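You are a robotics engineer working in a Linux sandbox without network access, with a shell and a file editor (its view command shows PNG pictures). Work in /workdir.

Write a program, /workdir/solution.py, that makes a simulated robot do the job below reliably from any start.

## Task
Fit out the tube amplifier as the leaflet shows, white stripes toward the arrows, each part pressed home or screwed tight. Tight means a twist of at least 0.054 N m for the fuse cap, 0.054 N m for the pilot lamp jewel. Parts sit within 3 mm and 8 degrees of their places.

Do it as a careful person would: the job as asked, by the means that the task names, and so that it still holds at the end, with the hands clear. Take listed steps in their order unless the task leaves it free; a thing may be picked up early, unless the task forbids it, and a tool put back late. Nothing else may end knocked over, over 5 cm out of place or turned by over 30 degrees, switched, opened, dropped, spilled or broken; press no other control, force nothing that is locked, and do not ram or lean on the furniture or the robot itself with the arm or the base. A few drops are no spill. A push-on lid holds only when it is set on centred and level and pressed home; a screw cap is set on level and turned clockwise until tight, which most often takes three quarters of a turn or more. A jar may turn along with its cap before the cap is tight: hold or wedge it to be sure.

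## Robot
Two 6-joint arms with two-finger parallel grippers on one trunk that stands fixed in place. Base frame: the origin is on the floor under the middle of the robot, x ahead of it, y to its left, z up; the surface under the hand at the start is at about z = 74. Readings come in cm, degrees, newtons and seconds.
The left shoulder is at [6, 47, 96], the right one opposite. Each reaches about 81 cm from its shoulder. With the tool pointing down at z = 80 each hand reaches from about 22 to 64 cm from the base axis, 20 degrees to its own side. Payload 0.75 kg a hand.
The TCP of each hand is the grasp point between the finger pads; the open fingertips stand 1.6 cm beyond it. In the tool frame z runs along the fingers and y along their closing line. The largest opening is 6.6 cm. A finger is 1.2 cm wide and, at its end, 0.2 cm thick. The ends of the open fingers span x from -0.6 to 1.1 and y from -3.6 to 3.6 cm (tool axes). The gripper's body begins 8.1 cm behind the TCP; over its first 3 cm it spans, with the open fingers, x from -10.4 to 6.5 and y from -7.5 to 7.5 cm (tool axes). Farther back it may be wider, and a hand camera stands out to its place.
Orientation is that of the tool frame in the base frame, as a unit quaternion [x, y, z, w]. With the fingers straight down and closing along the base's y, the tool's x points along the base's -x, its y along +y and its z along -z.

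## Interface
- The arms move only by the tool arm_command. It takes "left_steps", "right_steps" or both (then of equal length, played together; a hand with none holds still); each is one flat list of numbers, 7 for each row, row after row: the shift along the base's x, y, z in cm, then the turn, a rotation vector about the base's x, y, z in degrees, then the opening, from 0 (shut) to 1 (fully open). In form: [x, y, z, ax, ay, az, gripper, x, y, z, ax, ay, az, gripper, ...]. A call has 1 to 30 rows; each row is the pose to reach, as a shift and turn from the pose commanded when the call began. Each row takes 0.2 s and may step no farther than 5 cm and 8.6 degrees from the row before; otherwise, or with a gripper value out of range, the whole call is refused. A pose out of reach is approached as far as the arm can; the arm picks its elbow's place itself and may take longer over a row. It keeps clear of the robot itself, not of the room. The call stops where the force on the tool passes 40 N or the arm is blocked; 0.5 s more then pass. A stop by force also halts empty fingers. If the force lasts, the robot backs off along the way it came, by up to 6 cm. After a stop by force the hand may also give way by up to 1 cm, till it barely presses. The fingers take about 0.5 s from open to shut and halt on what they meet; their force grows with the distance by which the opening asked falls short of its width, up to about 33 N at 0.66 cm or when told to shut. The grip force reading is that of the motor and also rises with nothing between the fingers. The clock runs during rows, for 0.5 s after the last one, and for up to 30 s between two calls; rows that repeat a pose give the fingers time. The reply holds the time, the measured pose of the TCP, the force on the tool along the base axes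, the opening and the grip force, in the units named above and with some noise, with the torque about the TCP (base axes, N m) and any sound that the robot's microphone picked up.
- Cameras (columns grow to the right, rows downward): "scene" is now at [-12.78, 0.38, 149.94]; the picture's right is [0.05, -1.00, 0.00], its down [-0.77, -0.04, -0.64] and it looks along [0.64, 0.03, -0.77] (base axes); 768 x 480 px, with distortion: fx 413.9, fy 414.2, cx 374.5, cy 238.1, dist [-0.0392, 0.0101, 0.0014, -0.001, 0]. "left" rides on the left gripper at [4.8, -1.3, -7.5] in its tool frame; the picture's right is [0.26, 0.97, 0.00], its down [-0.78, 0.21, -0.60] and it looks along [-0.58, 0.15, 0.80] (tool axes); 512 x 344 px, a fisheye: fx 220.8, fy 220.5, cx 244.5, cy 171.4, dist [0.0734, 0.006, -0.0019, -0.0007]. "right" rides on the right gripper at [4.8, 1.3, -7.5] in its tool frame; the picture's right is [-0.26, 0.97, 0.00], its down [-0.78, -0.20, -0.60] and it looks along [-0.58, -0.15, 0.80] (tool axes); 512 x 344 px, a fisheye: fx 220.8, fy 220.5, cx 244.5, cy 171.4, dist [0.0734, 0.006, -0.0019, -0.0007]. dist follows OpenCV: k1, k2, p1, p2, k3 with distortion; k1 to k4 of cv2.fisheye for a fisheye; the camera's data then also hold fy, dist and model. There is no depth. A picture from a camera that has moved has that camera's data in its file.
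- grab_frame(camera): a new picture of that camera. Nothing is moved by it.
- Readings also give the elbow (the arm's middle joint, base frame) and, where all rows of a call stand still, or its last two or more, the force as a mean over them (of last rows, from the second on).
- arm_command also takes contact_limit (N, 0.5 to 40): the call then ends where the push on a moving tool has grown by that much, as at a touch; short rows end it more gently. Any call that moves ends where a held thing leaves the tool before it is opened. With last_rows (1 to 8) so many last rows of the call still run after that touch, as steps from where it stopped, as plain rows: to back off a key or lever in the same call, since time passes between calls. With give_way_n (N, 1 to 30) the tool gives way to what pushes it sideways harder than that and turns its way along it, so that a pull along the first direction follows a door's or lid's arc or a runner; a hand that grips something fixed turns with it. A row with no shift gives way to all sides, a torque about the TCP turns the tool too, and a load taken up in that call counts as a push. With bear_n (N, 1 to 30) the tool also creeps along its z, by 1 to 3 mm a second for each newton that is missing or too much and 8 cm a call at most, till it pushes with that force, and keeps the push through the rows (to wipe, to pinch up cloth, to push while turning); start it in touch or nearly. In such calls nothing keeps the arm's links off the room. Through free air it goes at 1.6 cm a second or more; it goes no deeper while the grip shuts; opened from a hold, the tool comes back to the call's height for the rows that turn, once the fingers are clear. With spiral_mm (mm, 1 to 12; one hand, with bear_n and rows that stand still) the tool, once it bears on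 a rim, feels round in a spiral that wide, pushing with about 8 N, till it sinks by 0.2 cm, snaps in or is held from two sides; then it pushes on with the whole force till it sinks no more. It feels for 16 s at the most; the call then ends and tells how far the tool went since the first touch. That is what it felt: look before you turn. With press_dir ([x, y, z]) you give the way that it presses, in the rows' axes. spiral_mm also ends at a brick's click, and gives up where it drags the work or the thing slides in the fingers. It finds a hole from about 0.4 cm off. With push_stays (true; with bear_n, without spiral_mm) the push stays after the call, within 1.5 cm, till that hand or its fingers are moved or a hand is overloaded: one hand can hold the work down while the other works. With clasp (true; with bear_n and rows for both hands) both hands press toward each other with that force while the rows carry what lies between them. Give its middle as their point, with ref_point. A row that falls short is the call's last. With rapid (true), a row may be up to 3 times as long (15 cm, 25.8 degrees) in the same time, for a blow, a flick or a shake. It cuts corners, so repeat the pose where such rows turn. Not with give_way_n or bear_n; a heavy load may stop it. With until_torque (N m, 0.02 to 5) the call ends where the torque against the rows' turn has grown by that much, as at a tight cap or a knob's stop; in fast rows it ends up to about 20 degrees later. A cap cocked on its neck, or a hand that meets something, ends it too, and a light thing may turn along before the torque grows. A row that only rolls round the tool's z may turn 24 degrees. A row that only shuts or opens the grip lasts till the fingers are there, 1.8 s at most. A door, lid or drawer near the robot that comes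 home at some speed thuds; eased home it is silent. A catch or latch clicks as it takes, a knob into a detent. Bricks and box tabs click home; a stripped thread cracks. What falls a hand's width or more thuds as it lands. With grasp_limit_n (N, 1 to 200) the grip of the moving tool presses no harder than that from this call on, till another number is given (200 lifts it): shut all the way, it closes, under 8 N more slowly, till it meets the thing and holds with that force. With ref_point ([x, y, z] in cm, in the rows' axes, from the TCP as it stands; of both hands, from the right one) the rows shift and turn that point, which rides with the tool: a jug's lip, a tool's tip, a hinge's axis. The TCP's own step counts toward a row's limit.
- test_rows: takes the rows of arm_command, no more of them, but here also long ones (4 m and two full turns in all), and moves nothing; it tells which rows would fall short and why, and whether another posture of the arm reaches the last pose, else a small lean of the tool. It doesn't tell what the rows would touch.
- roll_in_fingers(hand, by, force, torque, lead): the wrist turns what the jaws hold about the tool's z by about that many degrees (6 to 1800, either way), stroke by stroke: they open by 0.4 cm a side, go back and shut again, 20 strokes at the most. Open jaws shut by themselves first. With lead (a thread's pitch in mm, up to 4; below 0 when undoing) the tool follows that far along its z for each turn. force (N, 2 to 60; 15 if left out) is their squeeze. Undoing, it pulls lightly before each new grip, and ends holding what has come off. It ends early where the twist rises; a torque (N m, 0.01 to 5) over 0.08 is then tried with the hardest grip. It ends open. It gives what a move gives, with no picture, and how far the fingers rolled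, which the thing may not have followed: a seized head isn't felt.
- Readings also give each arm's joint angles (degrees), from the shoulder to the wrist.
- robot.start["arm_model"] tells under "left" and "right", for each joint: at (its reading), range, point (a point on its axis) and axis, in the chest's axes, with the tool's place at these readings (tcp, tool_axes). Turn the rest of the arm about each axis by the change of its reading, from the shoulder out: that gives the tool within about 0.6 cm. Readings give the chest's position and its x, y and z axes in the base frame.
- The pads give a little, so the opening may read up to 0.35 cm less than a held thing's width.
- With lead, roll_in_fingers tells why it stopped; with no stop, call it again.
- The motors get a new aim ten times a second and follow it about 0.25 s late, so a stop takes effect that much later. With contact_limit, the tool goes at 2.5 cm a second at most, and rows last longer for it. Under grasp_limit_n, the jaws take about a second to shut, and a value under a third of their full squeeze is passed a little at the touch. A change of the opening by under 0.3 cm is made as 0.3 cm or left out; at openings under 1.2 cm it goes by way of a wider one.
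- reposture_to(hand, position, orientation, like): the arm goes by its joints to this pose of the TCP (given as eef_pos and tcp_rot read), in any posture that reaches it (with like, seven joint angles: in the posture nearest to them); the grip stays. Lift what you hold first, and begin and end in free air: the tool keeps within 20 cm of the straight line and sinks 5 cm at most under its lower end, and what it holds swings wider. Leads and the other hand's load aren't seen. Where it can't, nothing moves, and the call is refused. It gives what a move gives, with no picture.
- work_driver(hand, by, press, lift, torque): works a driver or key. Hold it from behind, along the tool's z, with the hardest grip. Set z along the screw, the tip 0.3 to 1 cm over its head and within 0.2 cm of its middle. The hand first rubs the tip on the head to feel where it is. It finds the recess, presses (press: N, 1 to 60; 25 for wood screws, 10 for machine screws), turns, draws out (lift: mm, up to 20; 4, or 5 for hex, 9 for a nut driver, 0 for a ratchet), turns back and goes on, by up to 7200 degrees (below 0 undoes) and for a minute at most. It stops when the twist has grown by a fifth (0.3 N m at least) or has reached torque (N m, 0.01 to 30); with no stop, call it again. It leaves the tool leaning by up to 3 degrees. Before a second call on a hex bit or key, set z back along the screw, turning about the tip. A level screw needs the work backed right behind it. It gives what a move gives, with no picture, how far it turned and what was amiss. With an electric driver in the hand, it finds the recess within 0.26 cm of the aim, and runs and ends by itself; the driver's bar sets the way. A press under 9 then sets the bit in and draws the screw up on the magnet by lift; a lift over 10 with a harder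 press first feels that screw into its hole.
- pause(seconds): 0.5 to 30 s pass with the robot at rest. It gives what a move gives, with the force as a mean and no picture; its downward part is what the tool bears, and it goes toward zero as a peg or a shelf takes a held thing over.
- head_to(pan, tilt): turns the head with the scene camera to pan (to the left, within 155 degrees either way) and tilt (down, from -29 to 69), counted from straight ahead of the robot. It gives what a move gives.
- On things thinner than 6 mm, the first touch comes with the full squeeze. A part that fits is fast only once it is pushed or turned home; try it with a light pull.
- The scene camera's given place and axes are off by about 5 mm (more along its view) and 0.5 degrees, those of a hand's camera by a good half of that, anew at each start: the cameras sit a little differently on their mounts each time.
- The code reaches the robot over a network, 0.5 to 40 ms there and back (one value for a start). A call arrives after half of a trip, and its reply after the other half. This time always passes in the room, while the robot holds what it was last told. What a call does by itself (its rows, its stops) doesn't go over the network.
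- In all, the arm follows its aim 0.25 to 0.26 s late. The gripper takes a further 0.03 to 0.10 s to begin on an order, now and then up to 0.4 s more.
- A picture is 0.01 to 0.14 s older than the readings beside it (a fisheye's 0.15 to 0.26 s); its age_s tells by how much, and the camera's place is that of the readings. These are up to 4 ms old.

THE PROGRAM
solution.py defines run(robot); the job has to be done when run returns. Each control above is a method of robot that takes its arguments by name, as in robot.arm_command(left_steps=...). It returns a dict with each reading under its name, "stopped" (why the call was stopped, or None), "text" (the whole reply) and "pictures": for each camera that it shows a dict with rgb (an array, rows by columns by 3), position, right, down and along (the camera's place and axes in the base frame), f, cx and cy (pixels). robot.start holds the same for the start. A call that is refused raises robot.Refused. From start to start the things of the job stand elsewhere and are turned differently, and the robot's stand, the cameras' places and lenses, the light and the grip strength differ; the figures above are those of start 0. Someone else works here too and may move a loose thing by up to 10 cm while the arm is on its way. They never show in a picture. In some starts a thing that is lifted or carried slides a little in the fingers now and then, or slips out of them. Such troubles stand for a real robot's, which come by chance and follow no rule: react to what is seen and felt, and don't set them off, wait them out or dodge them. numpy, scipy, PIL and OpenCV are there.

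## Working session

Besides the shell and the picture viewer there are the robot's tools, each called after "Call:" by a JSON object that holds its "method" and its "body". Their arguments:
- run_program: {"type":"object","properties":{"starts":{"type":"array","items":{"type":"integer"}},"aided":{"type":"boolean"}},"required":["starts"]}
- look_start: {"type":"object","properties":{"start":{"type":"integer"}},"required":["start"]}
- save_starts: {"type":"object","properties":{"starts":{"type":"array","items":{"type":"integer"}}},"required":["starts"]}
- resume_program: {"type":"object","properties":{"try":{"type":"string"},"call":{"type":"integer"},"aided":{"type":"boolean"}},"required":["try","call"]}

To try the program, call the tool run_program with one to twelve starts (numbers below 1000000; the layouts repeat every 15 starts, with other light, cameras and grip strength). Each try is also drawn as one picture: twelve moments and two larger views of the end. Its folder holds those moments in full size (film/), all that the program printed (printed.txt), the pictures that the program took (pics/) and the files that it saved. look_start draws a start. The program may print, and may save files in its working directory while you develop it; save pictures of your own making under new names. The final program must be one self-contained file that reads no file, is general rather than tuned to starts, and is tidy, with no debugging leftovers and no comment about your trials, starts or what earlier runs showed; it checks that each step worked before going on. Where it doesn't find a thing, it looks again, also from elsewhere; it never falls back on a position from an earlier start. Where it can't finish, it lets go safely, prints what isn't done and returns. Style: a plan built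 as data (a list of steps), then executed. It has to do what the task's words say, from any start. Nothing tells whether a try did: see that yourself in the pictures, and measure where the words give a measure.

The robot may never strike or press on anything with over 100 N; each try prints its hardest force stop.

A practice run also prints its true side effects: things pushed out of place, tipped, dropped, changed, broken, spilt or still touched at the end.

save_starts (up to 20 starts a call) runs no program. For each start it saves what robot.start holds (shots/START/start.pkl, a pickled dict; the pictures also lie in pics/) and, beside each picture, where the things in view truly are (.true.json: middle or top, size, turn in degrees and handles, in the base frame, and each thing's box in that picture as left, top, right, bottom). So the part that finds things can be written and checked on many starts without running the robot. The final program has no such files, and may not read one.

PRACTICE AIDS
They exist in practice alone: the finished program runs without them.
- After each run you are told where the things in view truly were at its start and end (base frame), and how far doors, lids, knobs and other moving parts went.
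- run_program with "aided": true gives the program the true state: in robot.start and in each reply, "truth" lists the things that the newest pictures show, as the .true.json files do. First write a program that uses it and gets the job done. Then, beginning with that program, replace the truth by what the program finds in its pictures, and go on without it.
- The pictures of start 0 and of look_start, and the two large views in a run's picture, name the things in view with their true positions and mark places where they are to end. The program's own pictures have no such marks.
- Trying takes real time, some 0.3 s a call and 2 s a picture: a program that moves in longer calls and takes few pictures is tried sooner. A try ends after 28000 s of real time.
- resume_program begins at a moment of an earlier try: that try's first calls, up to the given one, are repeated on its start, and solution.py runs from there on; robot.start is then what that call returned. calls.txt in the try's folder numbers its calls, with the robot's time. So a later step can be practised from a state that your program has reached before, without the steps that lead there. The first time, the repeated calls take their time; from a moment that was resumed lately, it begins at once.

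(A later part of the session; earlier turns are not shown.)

View /workdir/runs/062_start175/film.png

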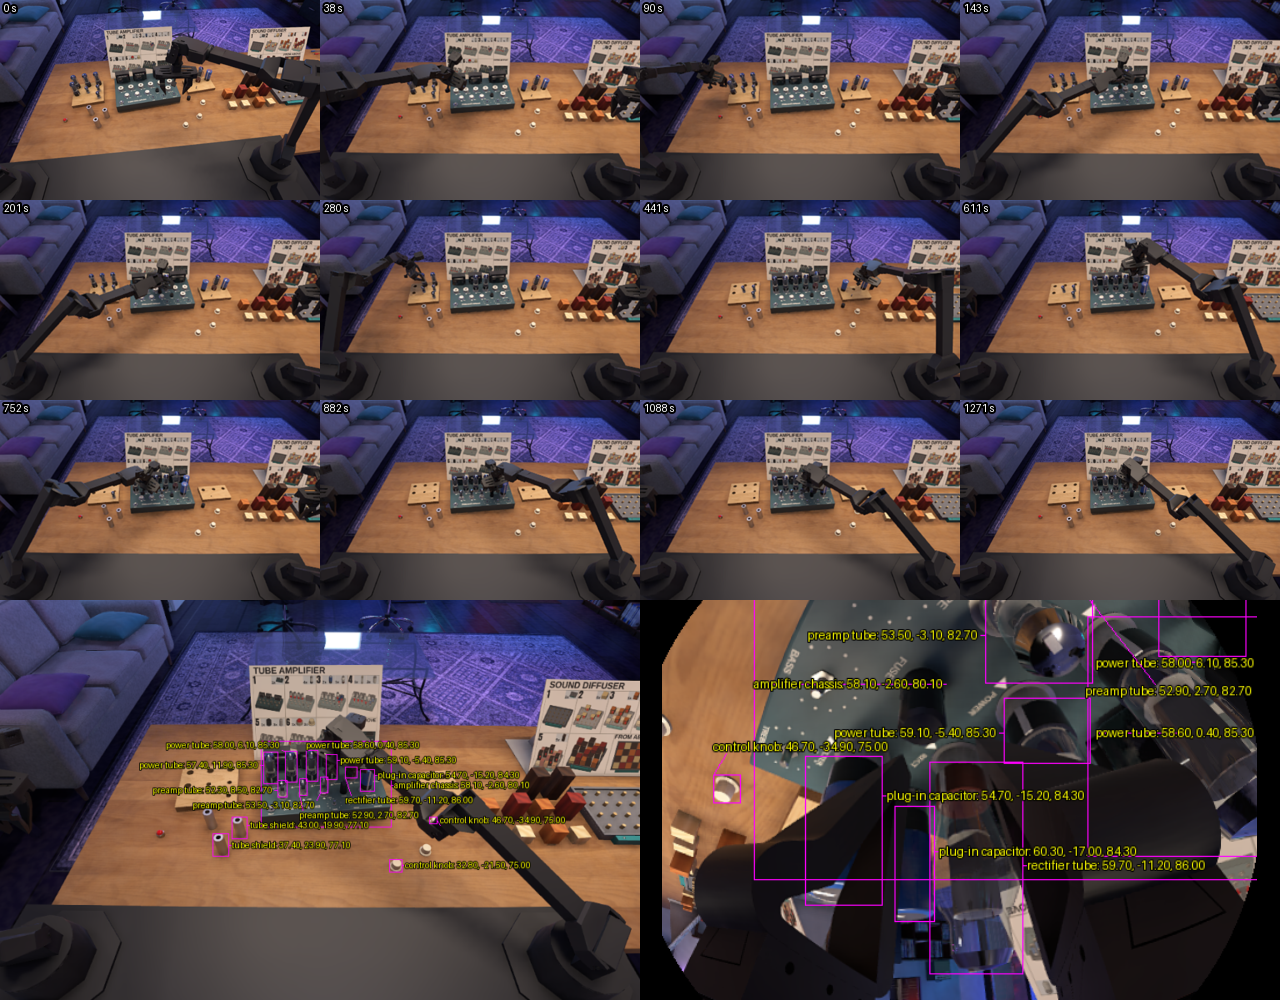

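```bash
cd /workdir; md5sum solution.py dev/solution_062.py; wc -l src/*; ls; cat build.sh; ls runs 2>/dev/null | tail -20
```

```text
bfb7c41a37e31e05519d9b81696e57a7  solution.py
bfb7c41a37e31e05519d9b81696e57a7  dev/solution_062.py
  169 src/10_base.py
  163 src/20_chassis.py
  347 src/25_parts.py
  290 src/30_arm.py
   88 src/40_room.py
  167 src/50_bench.py
  193 src/60_planning.py
  547 src/70_fitter.py
   41 src/80_plan.py
 2005 total
build.sh
dev
pics
runs
shots
solution.py
src
start0
v
#!/bin/bash
# usage: build.sh [experiment.py]  -> dev build ; build.sh final -> final
cd /workdir
if [ "$1" = final ]; then cat src/*.py > solution.py; else cat src/*.py "$@" dev/harness.py > solution.py; fi
cat src/*.py > dev/lib.py
python3 -c "import ast;ast.parse(open('solution.py').read())"
061_start147
061_start149
061_start156
061_start160
061_start82
061_start88
061_start95
061_start99
062_start165
062_start166
062_start167
062_start168
062_start169
062_start170
062_start171
062_start172
062_start173
062_start174
062_start175
062_start176
```

```bash
cd /workdir; cat src/60_planning.py
```

```text
# ---------------------------------------------------------------- choosing grips and ways

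LEANS, HEADINGS = rad(np.arange(-12, 67, 6)), rad(np.arange(-180, 180, 6))
HEADING_STEP = HEADINGS[1] - HEADINGS[0]
TWIST_COST = 3.0
SHALLOW_COST = 0.6  # for each cm that a grip lies nearer to the part's top than need be
STROKE_COST = 40.0  # of screwing with strokes of one heading step


@dataclass
class Grip:
    """How a hand takes an upright part: at which height over its foot, with what lean and heading."""
    kind: Kind
    height: float
    lean: float
    heading: float

    @property
    def pad(self):
        """The point of the tool that lies on the part's axis."""
        return np.array([0.08 if self.kind.fastening == "screw" else 0.3, 0.0, 1.0])

    @property
    def width(self):
        return 2 * self.kind.radius_at(self.height)

    @property
    def opening(self):
        return self.width + (0.8 if self.kind.fastening == "screw" else 1.2)

    @property
    def clear(self):
        """How far the hand has to rise to be clear of the part."""
        return self.kind.height - self.height + 2.2

    def tool(self, foot, turn=0.0):
        return tool_pose(foot + self.height * UP, self.heading + turn, self.lean) @ pose(-self.pad)


def awkwardness(arm, room, tool, opening, rise):
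    """How badly a tool pose, entered from rise above, suits the arm and the room; infinite where it won't do."""
    joints = arm.joints_for(tool)
    if joints is None:
        return np.inf
    elbow, roll, pitch, spin = np.degrees(joints[2:])
    if elbow < 35 or pitch < 15 or abs(roll) > 110 or abs(spin) > 155 or arm.joints_for(raised(tool, rise)) is None:
        return np.inf
    gap = room.clearance(tool, opening)
    if gap < 0:
        return np.inf
    return (max(0, 3 - elbow / 20) ** 2 + max(0, 2.6 - pitch / 15) ** 2 + (roll / 70) ** 2
            + max(0, 1.6 - 2.5 * gap) ** 2 + (room.trespass(apply(tool, HAND_BODY)) / 1.5) ** 2)


def grip_at(kind, index):
    height, lean, heading = index
    return Grip(kind, kind.grips[height], LEANS[lean], HEADINGS[heading % len(HEADINGS)])


def grip_costs(arm, room, kind, foot):
    """The awkwardness of all grips of a part that stands on foot, by height, lean and heading."""
    costs = np.zeros((len(kind.grips), len(LEANS), len(HEADINGS)))
    for index in np.ndindex(costs.shape):
        grip = grip_at(kind, index)
        rise = max(grip.clear, kind.rim - kind.home + 3)
        costs[index] = (awkwardness(arm, room, grip.tool(foot), grip.opening, rise)
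                        + ((grip.lean - kind.lean) / rad(40)) ** 2 + SHALLOW_COST * (grip.height - min(kind.grips)))
    return costs


def cheapest(costs):
    index = np.unravel_index(np.argmin(costs), costs.shape)
    return costs[index], index


def swept(costs, steps):
    """The worst cost on the way from each heading to the one so many steps on."""
    return np.max([np.roll(costs, -step, axis=2) for step in range(min(0, steps), max(0, steps) + 1)], axis=0)


def with_strokes(costs):
    """The costs of grips for screwing: the longer a stroke can be made clockwise from there, the better."""
    return np.min([swept(costs, -steps) + STROKE_COST / steps for steps in range(2, 21)], axis=0)


def blindness(arm, seat):
    """The costs of the headings from which the hand's camera sees the stripe of a part in this seat badly."""
    aslant = abs(wrap(HEADINGS + arm.sign * rad(10) - yaw_of(seat) - np.pi / 2))
    return np.clip((aslant - rad(36)) / rad(11), 0, 2.5) ** 2


def stroke_end(arm, room, grip, foot, way):
    """How far a grip can be turned one way about a part that stands on foot."""
    turn = 0.0
    while abs(turn) < rad(80) and awkwardness(arm, room, grip.tool(foot, turn + way * rad(3)), grip.opening, 0) < 7:
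        turn += way * rad(3)
    return turn


@dataclass
class Move:
    """Taking a part with a grip and turning it by an angle: on the way to its seat, or only where it stands."""
    cost: float
    part: Part
    grip: Grip
    turn: float
    in_place: bool = False


def plan_move(part, at_part, at_seat, seat):
    """The best next move for a part, from the costs of the grips where it stands and at its seat."""
    kind, count = part.kind, len(HEADINGS)
    if not kind.stripe:
        cost, index = cheapest(at_part + at_seat.min(axis=2, keepdims=True))
        return Move(cost, part, grip_at(kind, index), HEADINGS[np.argmin(at_seat[index[:2]])] - HEADINGS[index[2]])
    turn = wrap(yaw_of(seat) - yaw_of(part.frame))
    needed = round(turn / HEADING_STEP)
    direct = [cheapest(at_part + np.roll(at_seat, -steps, axis=2)) for steps in range(count)]
    moves = [Move(direct[needed % count][0], part, grip_at(kind, direct[needed % count][1]), turn)]
    further = np.arange(-count // 2, count // 2)
    for steps in [*range(-24, -1), *range(2, 25)]:
        cost, index = cheapest(swept(at_part, steps))
        rest = min(direct[(needed - steps - more) % count][0] + (2 * TWIST_COST + abs(more) if more else 0)
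                   for more in further)
        moves.append(Move(TWIST_COST + 0.5 * cost + rest, part, grip_at(kind, index), steps * HEADING_STEP, True))
    return min(moves, key=lambda move: move.cost)


def way_up(arm, tool, level):
    """The joints from a tool pose up to a level: along its plumb line, then drawn in as the elbow gets straight."""
    line, inward = [], (SHOULDERS[arm.side] - tool[:3, 3]) * [1, 1, 0]
    for rise in np.arange(0, max(level - tool[2, 3], 0) + 1.99, 2):
        for _ in range(12 if line else 1):
            joints = arm.joints_for(raised(tool, rise))
            if joints is not None and (not line or joints[2] > min(line[0][2], rad(28))):
                break
            tool = pose(0.1 * inward / norm(inward)) @ tool
        else:
            break
        line.append(joints)
    return line


def crossing(arm, start, end, tuck):
    """Joints from start to end, with the arm tucked in on the way, and how far the hand has come at each."""
    shares = np.linspace(0, 1, 13)
    path = start + np.outer(shares, end - start) + tuck * np.outer(np.sin(np.pi * shares), [0, -1, 1.3, 0, -0.3, 0])
    corners = np.array([apply(arm.tool_at(joints), [(-6, 0, -9), (0, 5, 1), (0, -5, 1)]) for joints in path])
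    gone = np.r_[0, np.cumsum(norm(np.diff(corners, axis=0), axis=2).max(axis=1) + 1e-6)]
    marks = np.linspace(0, gone[-1], 1 + 3 * (1 + int(gone[-1] / 3.5)))
    return np.array([np.interp(marks, gone, angles) for angles in path.T]).T, marks


def find_way(arm, room, goal, points):
    """Joints that bring points of the tool clear of the room to a pose: the way up, and that across and down."""
    start, best = arm.tool, (-np.inf, None)
    for tuck, rise in itertools.product(rad([0, 12, 24]), range(0, 31, 2)):
        level = max(start[2, 3], goal[2, 3]) + rise
        up, down = way_up(arm, start, level) or [arm.joints], way_up(arm, goal, level)[::-1]
        if not down:
            raise Trouble(f"the {arm.side} arm can't reach there")
        across, gone = crossing(arm, up[-1], down[0], tuck)
        needs = [(joints, 0.3) for end, line in ((start, up), (goal, down)) for joints in line
                 if norm(arm.tool_at(joints)[:2, 3] - end[:2, 3]) > 0.25]
        needs += zip(across, np.minimum(2.6, 0.8 + 0.45 * np.minimum(gone, gone[-1] - gone)))
        spare = np.inf
        for joints, gap in needs:
            placed = apply(arm.tool_at(joints), points)
            spare = min(spare, room.gaps(placed).min() - gap, 1.5 - room.trespass(placed) if gap > 2 else np.inf)
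            if spare < best[0]:
                break
        way = up[1:], up[-1:] + list(across[3:-1:3]) + down[:1] + down
        if spare >= 0:
            return way
        best = max(best, (spare, way), key=lambda entry: entry[0])
    if best[0] < -1.0:
        raise Trouble(f"there is no free way for the {arm.side} arm")
    return best[1]


def vantage(arm, room, target, heading, distances, slopes):
    """A tool pose, well clear of the room, from which the camera sees a point along a heading; None if none."""
    for distance, slope, askew in itertools.product(distances, rad(slopes), rad([12, 26])):
        tool = tool_pose([0, 0, 0], heading, rad(54) - slope + askew)
        eye = target + distance * (np.sin(slope) * UP - np.cos(slope) * rot_z(heading)[:, 0])
        tool[:3, 3] = eye - tool[:3, :3] @ arm.camera_in_tool()[:3, 3]
        if (room.gaps(np.linspace(target, eye, 20)[2:]).min() > 0.2
                and awkwardness(arm, room, raised(tool, -1), FULL_OPENING, 6) < 8
                and all(room.clearance(raised(tool, rise), FULL_OPENING) > 0.7 for rise in (-1, 5, 10, 15))):
            return tool
    return None
```

```bash
cd /workdir; cat src/30_arm.py src/40_room.py
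```

```text
# ---------------------------------------------------------------- the arms

SHOULDERS = {"left": np.array([6.0, 47.0, 96.0]), "right": np.array([6.0, -47.0, 96.0])}
UPPER_ARM, FOREARM, HAND = np.array([6.0, 0.0, 30.0]), 30.0, 20.0
FULL_OPENING = 6.6
JOINT_LOW = rad([-170, -100, 22, -170, -100, -170])
JOINT_HIGH = rad([170, 68, 170, 170, 120, 170])
JITTER_ONWARD = rad([0.04, 0.08, 0.15, 0.14, 0.14, 0.2])
JITTER_BACK = rad([0.06, 0.25, 0.27, 0.18, 0.18, 0.25])
STIFFNESS = np.array([180.0, 265.0, 330.0, 50.0, 95.0, 20.0])
ERROR_SPREAD = np.r_[rad([1.5, 1, 1, 3, 3, 4]), [0.15] * 3, rad([0.3, 0.3]), [0.45] * 3, rad([0.3] * 3)]
VIEW_NOISE = np.r_[[0.04] * 3, rad([0.08, 0.12, 0.08])]


def forward(joints):
    """The tool's pose from the shoulder, for waist, shoulder, elbow, roll, pitch and tool roll."""
    upper = rot_z(joints[0]) @ rot_y(joints[1])
    fore = upper @ rot_y(joints[2])
    turn = fore @ rot_z(joints[3]) @ rot_y(joints[4]) @ rot_z(joints[5])
    return pose(upper @ UPPER_ARM + FOREARM * fore[:, 2] + HAND * turn[:, 2], turn)


def backward(tool):
    """The joints for a tool pose from the shoulder, elbow up and wrist bent down; None out of reach."""
    wrist = tool[:3, 3] - HAND * tool[:3, 2]
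    span, upper = norm(wrist), norm(UPPER_ARM)
    if not 8 < span < upper + FOREARM:
        return None
    crook = np.arctan2(UPPER_ARM[0], UPPER_ARM[2])
    bend = np.arccos((span ** 2 - upper ** 2 - FOREARM ** 2) / (2 * upper * FOREARM))
    waist = np.arctan2(wrist[1], wrist[0])
    shoulder = (np.arccos(wrist[2] / span) - crook
                - np.arctan2(FOREARM * np.sin(bend), upper + FOREARM * np.cos(bend)))
    rest = (rot_z(waist) @ rot_y(shoulder + bend + crook)).T @ tool[:3, :3]
    return np.array([waist, shoulder, bend + crook, np.arctan2(rest[1, 2], rest[0, 2]),
                     np.arccos(np.clip(rest[2, 2], -1, 1)), np.arctan2(rest[2, 1], -rest[2, 0])])


def lead(joints, way):
    """How far the aims have to lead joints that move this way (+1, -1, or 0 to rest): sag and friction."""
    upper = rot_y(joints[1])
    fore = upper @ rot_y(joints[2])
    on_elbow = 0.65 * fore[0, 2] + 0.25 * (fore @ rot_z(joints[3]) @ rot_y(joints[4]))[0, 2]
    on_shoulder = on_elbow + (upper @ UPPER_ARM)[0] / FOREARM
    sag = np.array([0, 0.03 + 1.07 * on_shoulder, 0.73 * on_elbow - 0.13, 0, 0.07, 0])
    friction = np.array([0.13, 0.38 + 0.59 * on_shoulder, 0.25 + 0.25 * on_elbow, 0.13, 0.19, 0.15])
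    return rad(way * friction - sag)


class Arm:
    """One arm. Its poses are true ones: the readings corrected by what the calibration found.

    errors holds the joints' offsets, the shoulder's shift and tilt, and the camera's shift and turn.
    aim holds the joints that are commanded (only roughly after a stop), way the direction in which each went last.
    """

    def __init__(self, robot, side):
        self.robot, self.side = robot, side
        self.sign = 1 if side == "left" else -1
        self.errors = np.zeros(len(ERROR_SPREAD))
        self.sounds, self.was_stopped = [], False
        self.take(robot.start)
        self.aim, self.way, self.grip = self.joints.copy(), np.zeros(6), FULL_OPENING
        self.mount = inverse(self.read_pose) @ Picture(robot.start["pictures"][side]).pose

    def take(self, reply):
        """Keep this arm's readings from a reply."""
        self.reply = reply
        self.read_pose = pose(reply[self.side + "_eef_pos"],
                              Rotation.from_quat(reply[self.side + "_tcp_rot"]).as_matrix())
        self.joints = backward(pose(-SHOULDERS[self.side]) @ self.read_pose)
        if self.joints is None:
            self.joints = rad(np.delete(reply[self.side + "_joint angles"], 2))
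            self.joints[[0, 3, 5]] *= -self.sign
        self.opening = reply[self.side + "_opening"]
        self.twist = -self.read_pose[:3, 2] @ reply[self.side + "_moment"]
        self.sounds += re.findall(r"heard: (.*)", reply["text"])

    def shoulder(self, errors):
        return pose(SHOULDERS[self.side] + errors[6:9], rot_vec([*errors[9:11], 0]))

    def tool_at(self, joints, errors=None):
        errors = self.errors if errors is None else errors
        return self.shoulder(errors) @ forward(joints + errors[:6])

    def camera_in_tool(self, errors=None):
        return nudged(self.mount, (self.errors if errors is None else errors)[11:])

    @property
    def tool(self):
        return self.tool_at(self.joints)

    @property
    def elbow(self):
        waist, shoulder = (self.joints + self.errors[:6])[:2]
        return apply(self.shoulder(self.errors), rot_z(waist) @ rot_y(shoulder) @ UPPER_ARM)

    def joints_for(self, tool):
        """The joint readings at which the tool has this pose; None where it can't."""
        joints = backward(inverse(self.shoulder(self.errors)) @ tool)
        if joints is None:
            return None
        joints -= self.errors[:6]
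        return joints if np.all((joints > JOINT_LOW) & (joints < JOINT_HIGH)) else None

    def effect(self, point):
        """How a point that rides with the tool shifts and turns with each joint."""
        here = self.tool @ pose(point)
        return np.array([difference(self.tool_at(self.joints + 1e-4 * axis) @ pose(point), here) / 1e-4
                         for axis in np.eye(6)]).T

    def strain(self, point):
        """How far the aims have to lead the joints for a point of the tool to bear down with one newton."""
        return -0.01 * self.effect(point)[2] / STIFFNESS

    def look(self):
        """A new picture of the hand's camera, posed by the arm's model."""
        picture = Picture(self.robot.grab_frame(camera=self.side)["pictures"][self.side])
        picture.joints, picture.tool, picture.opening = self.joints, self.tool, self.opening
        picture.pose = picture.tool @ self.camera_in_tool()
        picture.hands = [(picture.tool, picture.opening)]
        return picture

    def swing_to(self, joints):
        """Go by the joints through free air. This also pins down which pose is commanded."""
        self.aim, self.way, self.was_stopped = joints + lead(joints, 0), np.zeros(6), False
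        tool, like = forward(self.aim), np.degrees(self.aim)
        like[[0, 3, 5]] *= -self.sign
        self.take(self.robot.reposture_to(
            hand=self.side, position=(tool[:3, 3] + SHOULDERS[self.side]).tolist(),
            orientation=Rotation.from_matrix(tool[:3, :3]).as_quat().tolist(), like=np.insert(like, 2, 0).tolist()))

    def send(self, aims, rest=0, grip=None, pace=4.5, **options):
        """Drive through a list of joint aims, then rest for so many rows; False if that is cut short."""
        if grip is not None:
            self.grip = grip
        rows = []
        for start, aim in zip([self.aim, *aims], aims):
            for count in itertools.count(1):
                between = np.linspace(start, aim, count + 1)
                steps = np.array([difference(forward(b), forward(a)) for a, b in zip(between, between[1:])])
                if norm(steps[:, :3], axis=1).max() < pace and norm(steps[:, 3:], axis=1).max() < rad(8):
                    break
            rows += list(between[1:])
        rows += rows[-1:] * rest
        for first in range(0, len(rows), 30):
            origin, numbers = forward(self.aim), []
            for self.aim in rows[first:first + 30]:
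                step = difference(forward(self.aim), origin)
                numbers += [*step[:3], *np.degrees(step[3:]), np.clip(self.grip / FULL_OPENING, 0, 1)]
            self.take(self.robot.arm_command(**{self.side + "_steps": [float(v) for v in numbers]}, **options))
            if self.reply["stopped"]:
                self.aim, self.way, self.was_stopped = self.joints + lead(self.joints, 0), np.zeros(6), True
                return False
        return True

    def open_to(self, opening):
        self.send([self.aim], 3, opening)

    def shut(self, squeeze=200):
        self.send([self.aim], 3, 0, grasp_limit_n=squeeze)

    def relax(self):
        """Command the pose that the arm is in, so that it neither pushes nor creeps."""
        self.way = np.zeros(6)
        return self.send([self.joints + lead(self.joints, 0)], 1, pace=1.5)

    def line_to(self, *tools, pace=3.0, rest=2, push=0.0):
        """Move the tool in straight lines through these poses, by about pace cm a row, as far as it can reach."""
        path, last = [], self.tool
        for tool in tools:
            step = difference(tool, last)
            count = int(max(norm(step[:3]) / pace, norm(step[3:]) / rad(min(6.5, 6 * pace)))) + 1
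            path += [self.joints_for(nudged(last, step * (i + 1) / count)) for i in range(count)]
            last = tool
        return self.follow([joints for joints in path if joints is not None], rest, gently=pace < 1.5, push=push)

    def follow(self, path, rest=2, grip=None, gently=False, push=0.0):
        """Drive the joints along a path, bearing down with push newtons; gently, their slack is taken up first."""
        aims, strain = [], push * self.strain([0, 0, 0])
        for before, joints in zip([self.joints, *path], path):
            if np.any(joints != before):
                self.way = np.clip((joints - before) / rad(0.03), -1, 1)
            if gently and not aims:
                aims += [before + lead(before, 0.8 * self.way) + strain] * 2
            aims.append(joints + lead(joints, self.way) + strain)
        return self.send(aims, rest, grip)

    def step_toward(self, tool, point, across, height):
        """One step that puts a point of the tool in place while as few joints as can be have to break loose."""
        weights = 1 / np.r_[across, across, height, rad([1.2] * 3)]
        wanted = difference(tool @ pose(point), self.tool @ pose(point)) * weights
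        effect = self.effect(point) * weights[:, None]
        best = (np.inf, None)
        for chosen in itertools.product((False, True), repeat=6):
            chosen, change = np.array(chosen), np.zeros(6)
            if chosen.any():
                part = effect[:, chosen]
                change[chosen] = np.linalg.solve(part.T @ part + np.eye(chosen.sum()) / rad(3) ** 2, part.T @ wanted)
                jitter = norm(effect, axis=0) * np.where(change * self.way > 0, JITTER_ONWARD, JITTER_BACK)
                cost = np.sum((effect @ change - wanted) ** 2) + 0.7 * np.sum(jitter[chosen] ** 2)
                best = min(best, (cost, change), key=lambda entry: entry[0])
        change = best[1]
        onward, way = change * self.way >= 0, np.where(change == 0, self.way, np.sign(change))
        onward &= (change == 0) | (abs(self.way) == 1)
        self.way = way
        return self.send([np.where(onward, self.aim, self.joints + lead(self.joints, way)) + change], 2)

    def settle(self, tool, point, across=0.07, height=0.35, tries=6):
        """Creep up on a tool pose till a point that rides with the tool is within the tolerances."""
        for attempt in range(tries):
            off = apply(self.tool, point) - apply(tool, point)
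            if (norm(off[:2]) < across * (1 + 0.15 * attempt) and abs(off[2]) < height
                    and norm(difference(self.tool, tool)[3:]) < rad(1.8)):
                break
            self.step_toward(tool, point, across, height)

    def height_over(self, tool, point):
        return apply(self.tool, point)[2] - apply(tool, point)[2]

    def aside_of(self, tool, point):
        return (apply(self.tool, point) - apply(tool, point)) * [1, 1, 0]

    def lower(self, tool, point, rim=0.0, step=0.35):
        """Lower a point along the plumb line to its place, or till it is stopped; tells how high it is left.

        It is steered closely down to a rim at that height over its place; below, what it meets may guide it.
        """
        stalls, height = 0, self.height_over(tool, point)
        while height > 0.1 and stalls < 2:
            drop, aside = min(step, height), self.aside_of(tool, point)
            aside *= min(1.0, 0.2 / (norm(aside) + 1e-9)) if height < rim - 0.1 else 0.0
            if not self.step_toward(pose(aside) @ raised(tool, height - drop), point, 0.06, 0.1):
                return self.height_over(tool, point)
            before, height = height, self.height_over(tool, point)
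            on_rim = rim > 0 and abs(height - rim) < 0.25 and norm(self.aside_of(tool, point)) > 0.14
            stalls = stalls + 1 + on_rim if before - height < 0.3 * drop else 0
        return height

    def heard(self, *words):
        return any(word in sound for sound in self.sounds for word in words)

    @property
    def heard_snap(self):
        return self.heard("snap", "click")

    def press(self, point, force, step=5.0):
        """Push a point of the tool straight down, ever harder up to force (N) or till something snaps in."""
        upright = self.tool
        weights = 1 / np.r_[[0.05] * 3, rad([0.5] * 3)]
        effect = self.effect(point)
        follow = np.linalg.solve((effect.T * weights ** 2) @ effect + np.eye(6) / rad(4) ** 2, effect.T * weights ** 2)
        strain = self.strain(point)
        trim = lead(self.joints, np.sign(np.round(-follow[:, 2], 3)))
        for newtons in np.arange(step, force + 0.1, step):
            if self.heard_snap:
                break
            sunk = raised(upright, self.height_over(upright, point))
            change = follow @ difference(sunk @ pose(point), self.tool @ pose(point))
            trim += 0.6 * change * [1, 0, 0, 1, 1, 0]
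            if not self.send([self.joints + change + trim + newtons * strain], 2, pace=0.6):
                break
        self.relax()


def calibrate(views, chassis):
    """Fit the arms' errors and the chassis pose to views of the chassis: (arm, joints, fix) each."""
    arms = list(dict.fromkeys(view[0] for view in views))
    size = len(ERROR_SPREAD)
    weights = [np.linalg.cholesky(np.linalg.inv(np.linalg.inv(fix.information) + np.diag(VIEW_NOISE ** 2))).T
               for _, _, fix in views]

    def unpack(values):
        errors = {arm: values[3 + i * size:3 + (i + 1) * size] * ERROR_SPREAD for i, arm in enumerate(arms)}
        return errors, nudged(chassis, [values[0], values[1], 0, 0, 0, rad(1.5) * values[2]])

    def misfit(values):
        errors, frame = unpack(values)
        mounts = {arm: arm.camera_in_tool(errors[arm]) for arm in arms}
        return np.concatenate([values] + [
            weight @ difference(inverse(frame) @ arm.tool_at(joints, errors[arm]) @ mounts[arm], fix.camera)
            for weight, (arm, joints, fix) in zip(weights, views)])

    start = np.concatenate([np.zeros(3)] + [arm.errors / ERROR_SPREAD for arm in arms])
    errors, frame = unpack(least_squares(misfit, start, loss="soft_l1", f_scale=2.5, ftol=1e-4).x)
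    for arm in arms:
        arm.errors = errors[arm]
    return frame


# ---------------------------------------------------------------- what the hands must keep clear of

def box_points(low, high, step):
    """Points on the faces of a box."""
    grid = np.stack(np.meshgrid(*[np.linspace(a, b, int((b - a) / step) + 2) for a, b in zip(low, high)]), -1)
    grid = grid.reshape(-1, 3)
    return grid[np.any(np.isclose(grid, low) | np.isclose(grid, high), axis=1)]


def finger_surface():
    """Points on the finger on the +y side, with the fingers shut."""
    table, points = np.array(FINGER_SECTIONS)[::-1], []
    for z in (1.6, 1.1, 0.5, -0.2, -1, -1.9, -2.8, -3.8, -4.8, -5.7, -6.6):
        x0, x1, y0, y1 = (np.interp(z, table[:, 0], column) for column in table[:, 1:].T)
        points += [(x, y, z) for x in np.linspace(x0, x1, int((x1 - x0) / 0.9) + 2) for y in (y0, y1)]
    return np.array(points)


FINGER = finger_surface()
HAND_BODY = np.vstack([box_points((-2.3, -7.7, -10), (2.3, 7.7, -7.4), 1.5),
                       box_points((2.3, -2.8, -10.5), (6.6, 2.8, -6.8), 1.5),
                       box_points((-12, -2.6, -14), (-5.5, 2.6, -9.0), 1.8),
                       box_points((-4, -4.5, -23), (4, 4.5, -10), 2.7)])
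LEEWAY = np.r_[[0.25] * 2 * len(FINGER), [0.6] * len(HAND_BODY)]


def hand_points(*openings):
    finger = np.vstack([FINGER + [0, opening / 2, 0] for opening in openings])
    return np.vstack([finger, finger * [1, -1, 1], HAND_BODY])


def arm_points(arm):
    """Points on an arm's forearm and on its hand behind the fingers, and on where these get by a short rise or dip."""
    forearm = np.linspace(arm.elbow, apply(arm.tool, [0, 0, -HAND]), 11)[:, None] + box_points([-2] * 3, [2] * 3, 5)
    points = np.vstack([apply(arm.tool, HAND_BODY), *forearm])
    return np.vstack([points + rise * UP for rise in (-4, 0, 3, 6)])


def hull_points(kind):
    return np.vstack([circle(kind.radius_at(z) if z else kind.hull[0][0], z) for z in np.linspace(0, kind.height, 7)])


def outside(across, above):
    return np.where((across > 0) & (above > 0), np.hypot(across, above), np.maximum(across, above))


FLOOR_SLACK = 0.6


class Room:
    """The obstacles: upright posts (x, y, radius, top), blocks (frame, half sizes, top) and perhaps an arm.

    bounds holds the corners of the ground that the job's things take up; other things may stand beyond.
    """

    def __init__(self, posts, blocks, bounds, arm=None):
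        self.posts, self.blocks, self.bounds = np.array(posts, float).reshape(-1, 4), blocks, bounds
        self.arm = None if arm is None else cKDTree(arm_points(arm))

    def gaps(self, points):
        """How far each point is from the nearest obstacle."""
        gaps = points[:, 2] - TABLE_Z + FLOOR_SLACK
        low, high = points.min(axis=0) - 5, points.max(axis=0) + 5
        posts = self.posts[np.all((self.posts[:, :2] > low[:2]) & (self.posts[:, :2] < high[:2]), axis=1)
                           & (self.posts[:, 3] > low[2])]
        if len(posts):
            across = np.hypot(points[:, :1] - posts[:, 0], points[:, 1:2] - posts[:, 1]) - posts[:, 2]
            gaps = np.minimum(gaps, outside(across, points[:, 2:] - posts[:, 3]).min(axis=1))
        for frame, half, top in self.blocks:
            if top > low[2]:
                local = abs((points[:, :2] - frame[:2, 3]) @ frame[:2, :2]) - half
                gaps = np.minimum(gaps, outside(outside(*local.T), points[:, 2] - top))
        if self.arm is not None:
            gaps = np.minimum(gaps, self.arm.query(points, distance_upper_bound=6)[0] - 1.2)
        return gaps

    def clearance(self, tool, opening):
        """How much room a hand has to spare."""
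        return np.min(self.gaps(apply(tool, hand_points(opening))) - LEEWAY)

    def trespass(self, points):
        """How deep points reach into where a leaflet may lean (behind) or other work may lie (beside)."""
        (_, right), (back, left), height = *self.bounds, points[:, 2] - TABLE_Z
        behind = points[:, 0] - back - 2.5 - 0.25 * height
        beside = np.minimum(np.maximum(right - points[:, 1], points[:, 1] - left) - 4, 13 - height)
        return max(0.0, behind.max(), beside.max())
```

```bash
cd /workdir; sed -n 1,290p src/70_fitter.py
```

```text
# ---------------------------------------------------------------- doing the job

PARKED = (22.0, 51.0, 105.0)
HEAD_VIEWS = [(0, 48), (18, 52), (-18, 52), (0, 38)]  # pan and tilt in degrees
CALIBRATION_VIEWS = [  # the left tool's place in the chassis frame, its heading and lean in degrees
    ((-10, -6, 15), -20, 10), ((-8, -7, 12), -55, 5), ((-4, -9, 11), -45, 35), ((-13, -6, 12), 10, 30),
    ((-16, -4, 12), -30, -10), ((-15, -6, 11), -75, 20), ((-8, -9, 9), -10, 10), ((-12, -8, 15), -35, 40)]
SEARCH_VIEWS = [((28, 34, 99), 0), ((30, 12, 99), 0), ((46, 36, 101), 0), ((48, 30, 101), -50)]  # place, heading
STRIPE_HEADINGS = rad(np.arange(-150, 151, 15))
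SURE_STRIPE = 9.0  # log-odds
ASKEW, TOO_ASKEW = rad(6.5), rad(8)  # a stripe that misses its arrow by more is worth mending, or has to be mended
FAIR_COST = 20.0  # if the nearer arm's best move costs more, the other arm is considered as well
HOPS = 2 * [(0, 0), (0, 0), (-1, 0), (0, 0), (1, 0), (0, 1), (0, -1)]  # where a part is aimed, try after try
FIRM, SLID = (0.08, 0.08, 0.8), (0.45, 6.0)  # how far a part may have slid (cm) and tilted (degrees) in the fingers
COAXING_FORCE, SEATING_FORCE, PRESS_FORCE = 15.0, 30.0, 35.0
TIGHT = 0.06  # N m: by so much the twist has to grow
SCREW_TURNS = (3.0, 7.0)  # the least and the most that the hand turns,
SCREW_SQUEEZE = (12.0, 22.0)  # and how hard it grips by then; the fingers slip at about 0.01 N m for each newton
MOST_STROKES = 240
FEELING_STEP = rad(21)  # the twist is read this often, as it rises and falls with the facets of a cap
ROLLED_OFF = 0.4  # how far the fingers may roll aside on a cap before they grip it afresh


@dataclass
class Load:
    """A part in a hand: its pose in the tool frame as first known and as last seen, and where it came from."""
    part: Part
    grip: Grip
    taken: np.ndarray
    held: np.ndarray
    origin: np.ndarray

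    @property
    def foot(self):
        return self.held[:3, 3]

    def follow_stripe(self, frame, picture, others):
        """Turn what is known of the part, which has about this pose, to where a picture shows its stripe."""
        turn = self.part.sight_stripe(frame, picture, others, held=True)
        self.taken, self.held, self.origin = self.taken @ turn, self.held @ turn, self.origin @ turn


def attempt(robot, action, *arguments):
    """Carry out an action; False, with the reason printed, if it doesn't work out."""
    try:
        action(*arguments)
    except (Trouble, robot.Refused) as trouble:
        print(f"{action.__name__}: {trouble}")
        return False
    return True


def checked(moved, arm):
    if not moved:
        raise Trouble(f"the {arm.side} arm was stopped: {arm.reply['stopped']}")


def upright(frame):
    return pose(frame[:3, 3], rot_z(yaw_of(frame)))


class Fitter:
    """The robot at the bench."""

    def __init__(self, robot):
        self.robot, self.bench = robot, Bench()
        self.arms = [Arm(robot, side) for side in SHOULDERS]
        self.head_error = np.eye(4)  # how the scene camera sits otherwise than it is said to
        self.loads = {}
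        self.attempts = []  # the moves made so far for the seat in hand

    # ------------------------------------------------------------ getting about

    def other(self, arm):
        return self.arms[arm is self.arms[0]]

    def travel(self, arm, goal, opening=None):
        """Bring the tool, with what it holds, to a pose from above. The fingers move only once it has risen."""
        load, change = self.loads.get(arm), (opening or arm.opening) - arm.opening
        points = hand_points(*arm.opening + np.linspace(0, change, int(abs(change) + 1.7)))
        if load:
            points = np.vstack([points, apply(load.held, hull_points(load.part.kind))])
        up, onward = find_way(arm, self.bench.room(load and load.part, self.other(arm)), goal, points)
        if up and abs(change) > 0.3:
            checked(arm.follow(up), arm)
            up = []
        checked(arm.follow(up + onward, 2, opening), arm)

    def lift(self, arm, height):
        checked(arm.line_to(raised(arm.tool, height), pace=0.7), arm)

    def park(self, arm):
        goal = tool_pose(np.multiply(PARKED, [1, arm.sign, 1]), 0)
        if norm(arm.tool[:3, 3] - goal[:3, 3]) > 5:
            self.travel(arm, goal)
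        if arm.was_stopped:
            arm.swing_to(arm.joints)

    def clear_for(self, arm):
        self.park(self.other(arm))
        if arm.was_stopped and arm not in self.loads:
            self.park(arm)

    # ------------------------------------------------------------ looking round

    def scene(self, pan, tilt):
        self.robot.head_to(pan=pan, tilt=tilt)
        picture = Picture(self.robot.grab_frame(camera="scene")["pictures"]["scene"])
        picture.pose = picture.pose @ self.head_error
        return picture

    def set_up(self):
        """Find the chassis, and calibrate the arms and the scene camera on it."""
        bench, views = self.bench, []
        for arm in self.arms:
            arm.swing_to(arm.joints_for(tool_pose(np.multiply(PARKED, [1, arm.sign, 1]), 0)))
        for view in HEAD_VIEWS:
            scene = self.scene(*view)
            scene_fix = find_chassis(scene)
            if scene_fix is not None:
                break
        else:
            raise Trouble("the chassis is not to be seen")
        bench.chassis = level_chassis(scene, scene_fix)
        for arm in self.arms:
            self.calibrate_arm(arm, views)
        self.head_error = inverse(scene.pose) @ bench.chassis @ scene_fix.camera

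    def calibrate_arm(self, arm, views):
        """Add a hand's views of the chassis to views, if need be from higher up too, and fit the model to them."""
        bench, home, count = self.bench, arm.tool, 0
        arm.line_to(tool_pose([42, 24 * arm.sign, 99], 0, rad(15)))
        for higher, (place, heading, lean) in itertools.product((0, 3), CALIBRATION_VIEWS):
            if higher and count >= 6:
                break
            tool = tool_pose(apply(bench.chassis, np.multiply(place, [arm.sign, 1, 1]) + higher * UP),
                             arm.sign * rad(heading), rad(lean))
            for _ in range(30):
                if arm.joints_for(tool) is None:
                    tool[:2, 3] += 0.02 * (SHOULDERS[arm.side] - tool[:3, 3])[:2]
            checked(arm.line_to(tool), arm)
            picture = arm.look()
            guess = inverse(bench.chassis) @ picture.pose
            fix = fix_on_chassis(picture, guess, 1.0, rad(3), 2.0) if count else None
            fix = fix or search_on_chassis(picture, guess)
            if fix is not None:
                views.append((arm, picture.joints, fix))
                bench.chassis, count = calibrate(views, bench.chassis), count + 1
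        arm.line_to(raised(arm.tool, 4), home)
        if count < 5:
            raise Trouble(f"the {arm.side} hand's camera can't make out the chassis")

    def survey(self):
        """Look for the parts that are not fitted yet: with the head, and if need be with the hands."""
        bench = self.bench
        for arm in self.arms:
            self.park(arm)
        bench.parts = [part for part in bench.parts if part.fitted or part.kind not in LOOSE_PARTS]
        for view in HEAD_VIEWS:
            picture = self.scene(*view)
            fix = fix_on_chassis(picture, inverse(bench.chassis) @ picture.pose, 0.3, rad(0.4), others=bench.parts)
            if fix is not None:
                picture.pose = bench.chassis @ fix.camera
            if bench.search(picture):
                return
        for arm, (place, heading) in itertools.product(self.arms, SEARCH_VIEWS):
            self.clear_for(arm)
            self.travel(arm, tool_pose(np.multiply(place, [1, arm.sign, 1]), arm.sign * rad(heading), rad(-10)))
            if bench.search(arm.look()):
                return

    def inspect(self, arm, part):
        """Look at a part from ever new sides till its stripe is found; its neighbours' are noted on the way."""
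        room, (radius, low, high) = self.bench.room(), part.kind.stripe
        views = {heading: vantage(arm, room, part.place + rot_z(heading) @ [-radius - 0.1, 0, (low + high) / 2],
                                  heading, (12, 14, 16, 18, 21), (42, 52, 32, 62))
                 for heading in STRIPE_HEADINGS if part.certainty < SURE_STRIPE and heading not in part.viewed}
        views = {heading: tool for heading, tool in views.items() if tool is not None}
        while views and part.certainty < SURE_STRIPE:
            part.viewed.append(max(views, key=part.worth_of_view))
            self.travel(arm, views.pop(part.viewed[-1]), FULL_OPENING)
            picture = arm.look()
            for other in self.bench.waiting(part.kind):
                if self.bench.locate(other, [picture], 0.3):
                    other.frame = other.frame @ other.sight_stripe(other.frame, picture, self.bench.others(other))

    # ------------------------------------------------------------ taking and holding a part

    def take(self, arm, part, grip):
        """Grip a standing part."""
        bench = self.bench
        self.travel(arm, raised(grip.tool(part.place), grip.clear), grip.opening)
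        pictures = [arm.look()]
        if not bench.locate(part, pictures, 0.5):
            bench.doubt(part)
            raise Trouble(f"the {part.kind.name} is not where it was")
        tool = grip.tool(part.place)
        arm.settle(raised(tool, grip.clear - 0.5), grip.pad, across=0.25, height=0.6, tries=3)
        checked(arm.line_to(raised(tool, 1.0), pace=0.8), arm)
        pictures.append(arm.look())
        if not (bench.locate(part, pictures[1:], 0.15, 0.28) and bench.locate(part, pictures, 0.1, 0.28)):
            raise Trouble(f"the {part.kind.name} is not between the fingers")
        tool = grip.tool(part.place)
        arm.settle(raised(tool, 0.8), grip.pad, across=0.15, height=0.45, tries=3)
        arm.lower(tool, grip.pad, step=0.45)
        arm.settle(tool, grip.pad, across=0.12, height=0.2, tries=3)
        held = self.close_on(arm, part.frame, grip)
        self.loads[arm] = Load(part, grip, held, held, upright(arm.tool @ held))

    @staticmethod
    def close_on(arm, frame, grip):
        """Shut the fingers on a part that has this pose; tells its pose in the tool frame, as they centre it."""
        arm.shut()
        if not -0.5 < arm.opening - grip.width < 0.3:
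            raise Trouble(f"the fingers did not close on the {grip.kind.name}")
        held = inverse(arm.tool) @ frame
        held[1, 3] = 0.0
        held[:3, :3] = rot_vec(np.cross(held[:3, 2], held[:3, 2] * [1, 0, 1])) @ held[:3, :3]
        return held

    def fit_load(self, arm, pictures):
        """The held part's pose and how well it fits the pictures, and whether it has slid in the fingers."""
        load, across = self.loads[arm], arm.tool[:3, 1]
        kind, views = load.part.kind, [picture.carried_to(arm.tool) for picture in pictures]
        if kind is FUSE:
            for view in views:
                view.hands = []  # the rough outline of the fingers would cover its upper cap

        def fit(held, ahead, along, tilt):
            guess = arm.tool @ held
            onward, foot = np.cross(across, guess[:3, 2]), guess[:3, 3] - apply(arm.tool, load.grip.pad)
            freedom = ([np.r_[shift, 0, 0, 0] for shift in (0.1 * across, ahead * onward, along * guess[:3, 2])]
                       + tilts(foot, rad(tilt) * across, rad(0.7) * onward))
            return fit_part(kind, guess, views, freedom, self.bench.others(load.part))

        firm = fit(load.taken, *FIRM)
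        starts = [load.taken, load.held] + [load.taken @ pose(-sunk * UP) for sunk in (0.8, 1.6, 2.4)
                                            if sunk < kind.height - load.grip.height]
        slid = max((fit(held, min(0.25, kind.radius / 3), *SLID) for held in starts), key=lambda entry: entry[1])
        return (*slid, True) if slid[1] > firm[1] + 0.06 else (*firm, False)

    def view_load(self, arm):
        """See how the part lies in the hand. Tells where the chassis is seen."""
        load, pictures = self.loads[arm], [arm.look()]
        frame, score, slid = self.fit_load(arm, pictures)
        while (slid or score < 0.3) and len(pictures) < 3:  # only what stays the same against a new background counts
            self.lift(arm, 0.6)
            pictures.append(arm.look())
            frame, score, slid = self.fit_load(arm, pictures)
        if score < 0.22:
            raise Trouble(f"the {load.part.kind.name} is not to be seen in the hand")
        load.held = inverse(arm.tool) @ frame
        if load.part.kind.stripe:
            load.follow_stripe(frame, pictures[-1], self.bench.others(load.part))
        return self.bench.chassis_in(pictures[-1])

    def let_go(self, arm):
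        """Open the fingers and rise clear of the part, which stays as it stands."""
        load = self.loads.pop(arm)
        load.part.frame = upright(arm.tool @ load.held)
        arm.open_to(load.grip.opening)
        clear = raised(arm.tool, load.grip.clear)
        if arm.joints_for(clear) is None:  # at the end of its reach, the hand draws back along its fingers
            clear = arm.tool @ pose(load.grip.clear / arm.tool[2, 2] * UP)
        checked(arm.line_to(clear, pace=0.7), arm)

    def enter(self, arm, hole, depth, push=0.0):
        """Lower the held part into a hole of this depth, helped by a push (N); on meeting the rim, aim anew.

        hole gives the part's pose in it from where the chassis is seen. Tells that pose.
        """
        load, chassis = self.loads[arm], self.bench.chassis
        kind = load.part.kind

        def aim():
            tool = hole(chassis) @ inverse(load.held)
            if arm.joints_for(tool) is None or self.bench.room(load.part).clearance(tool, load.grip.width) < -0.3:
                raise Trouble(f"the {kind.name} can't be set in with this grip")
            return tool

        for _ in range(3):
            self.clear_for(arm)
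            self.travel(arm, raised(aim(), depth + 2.5))
            chassis = self.view_load(arm)
            if norm(difference(aim(), arm.tool)[3:]) < rad(12):
                break
        pushes = 0
        for hop in HOPS:
            checked(arm.line_to(raised(aim(), depth + 1.6), pace=0.5), arm)
            arm.settle(raised(aim(), depth + 1.3), load.foot, across=0.2, tries=2)
```

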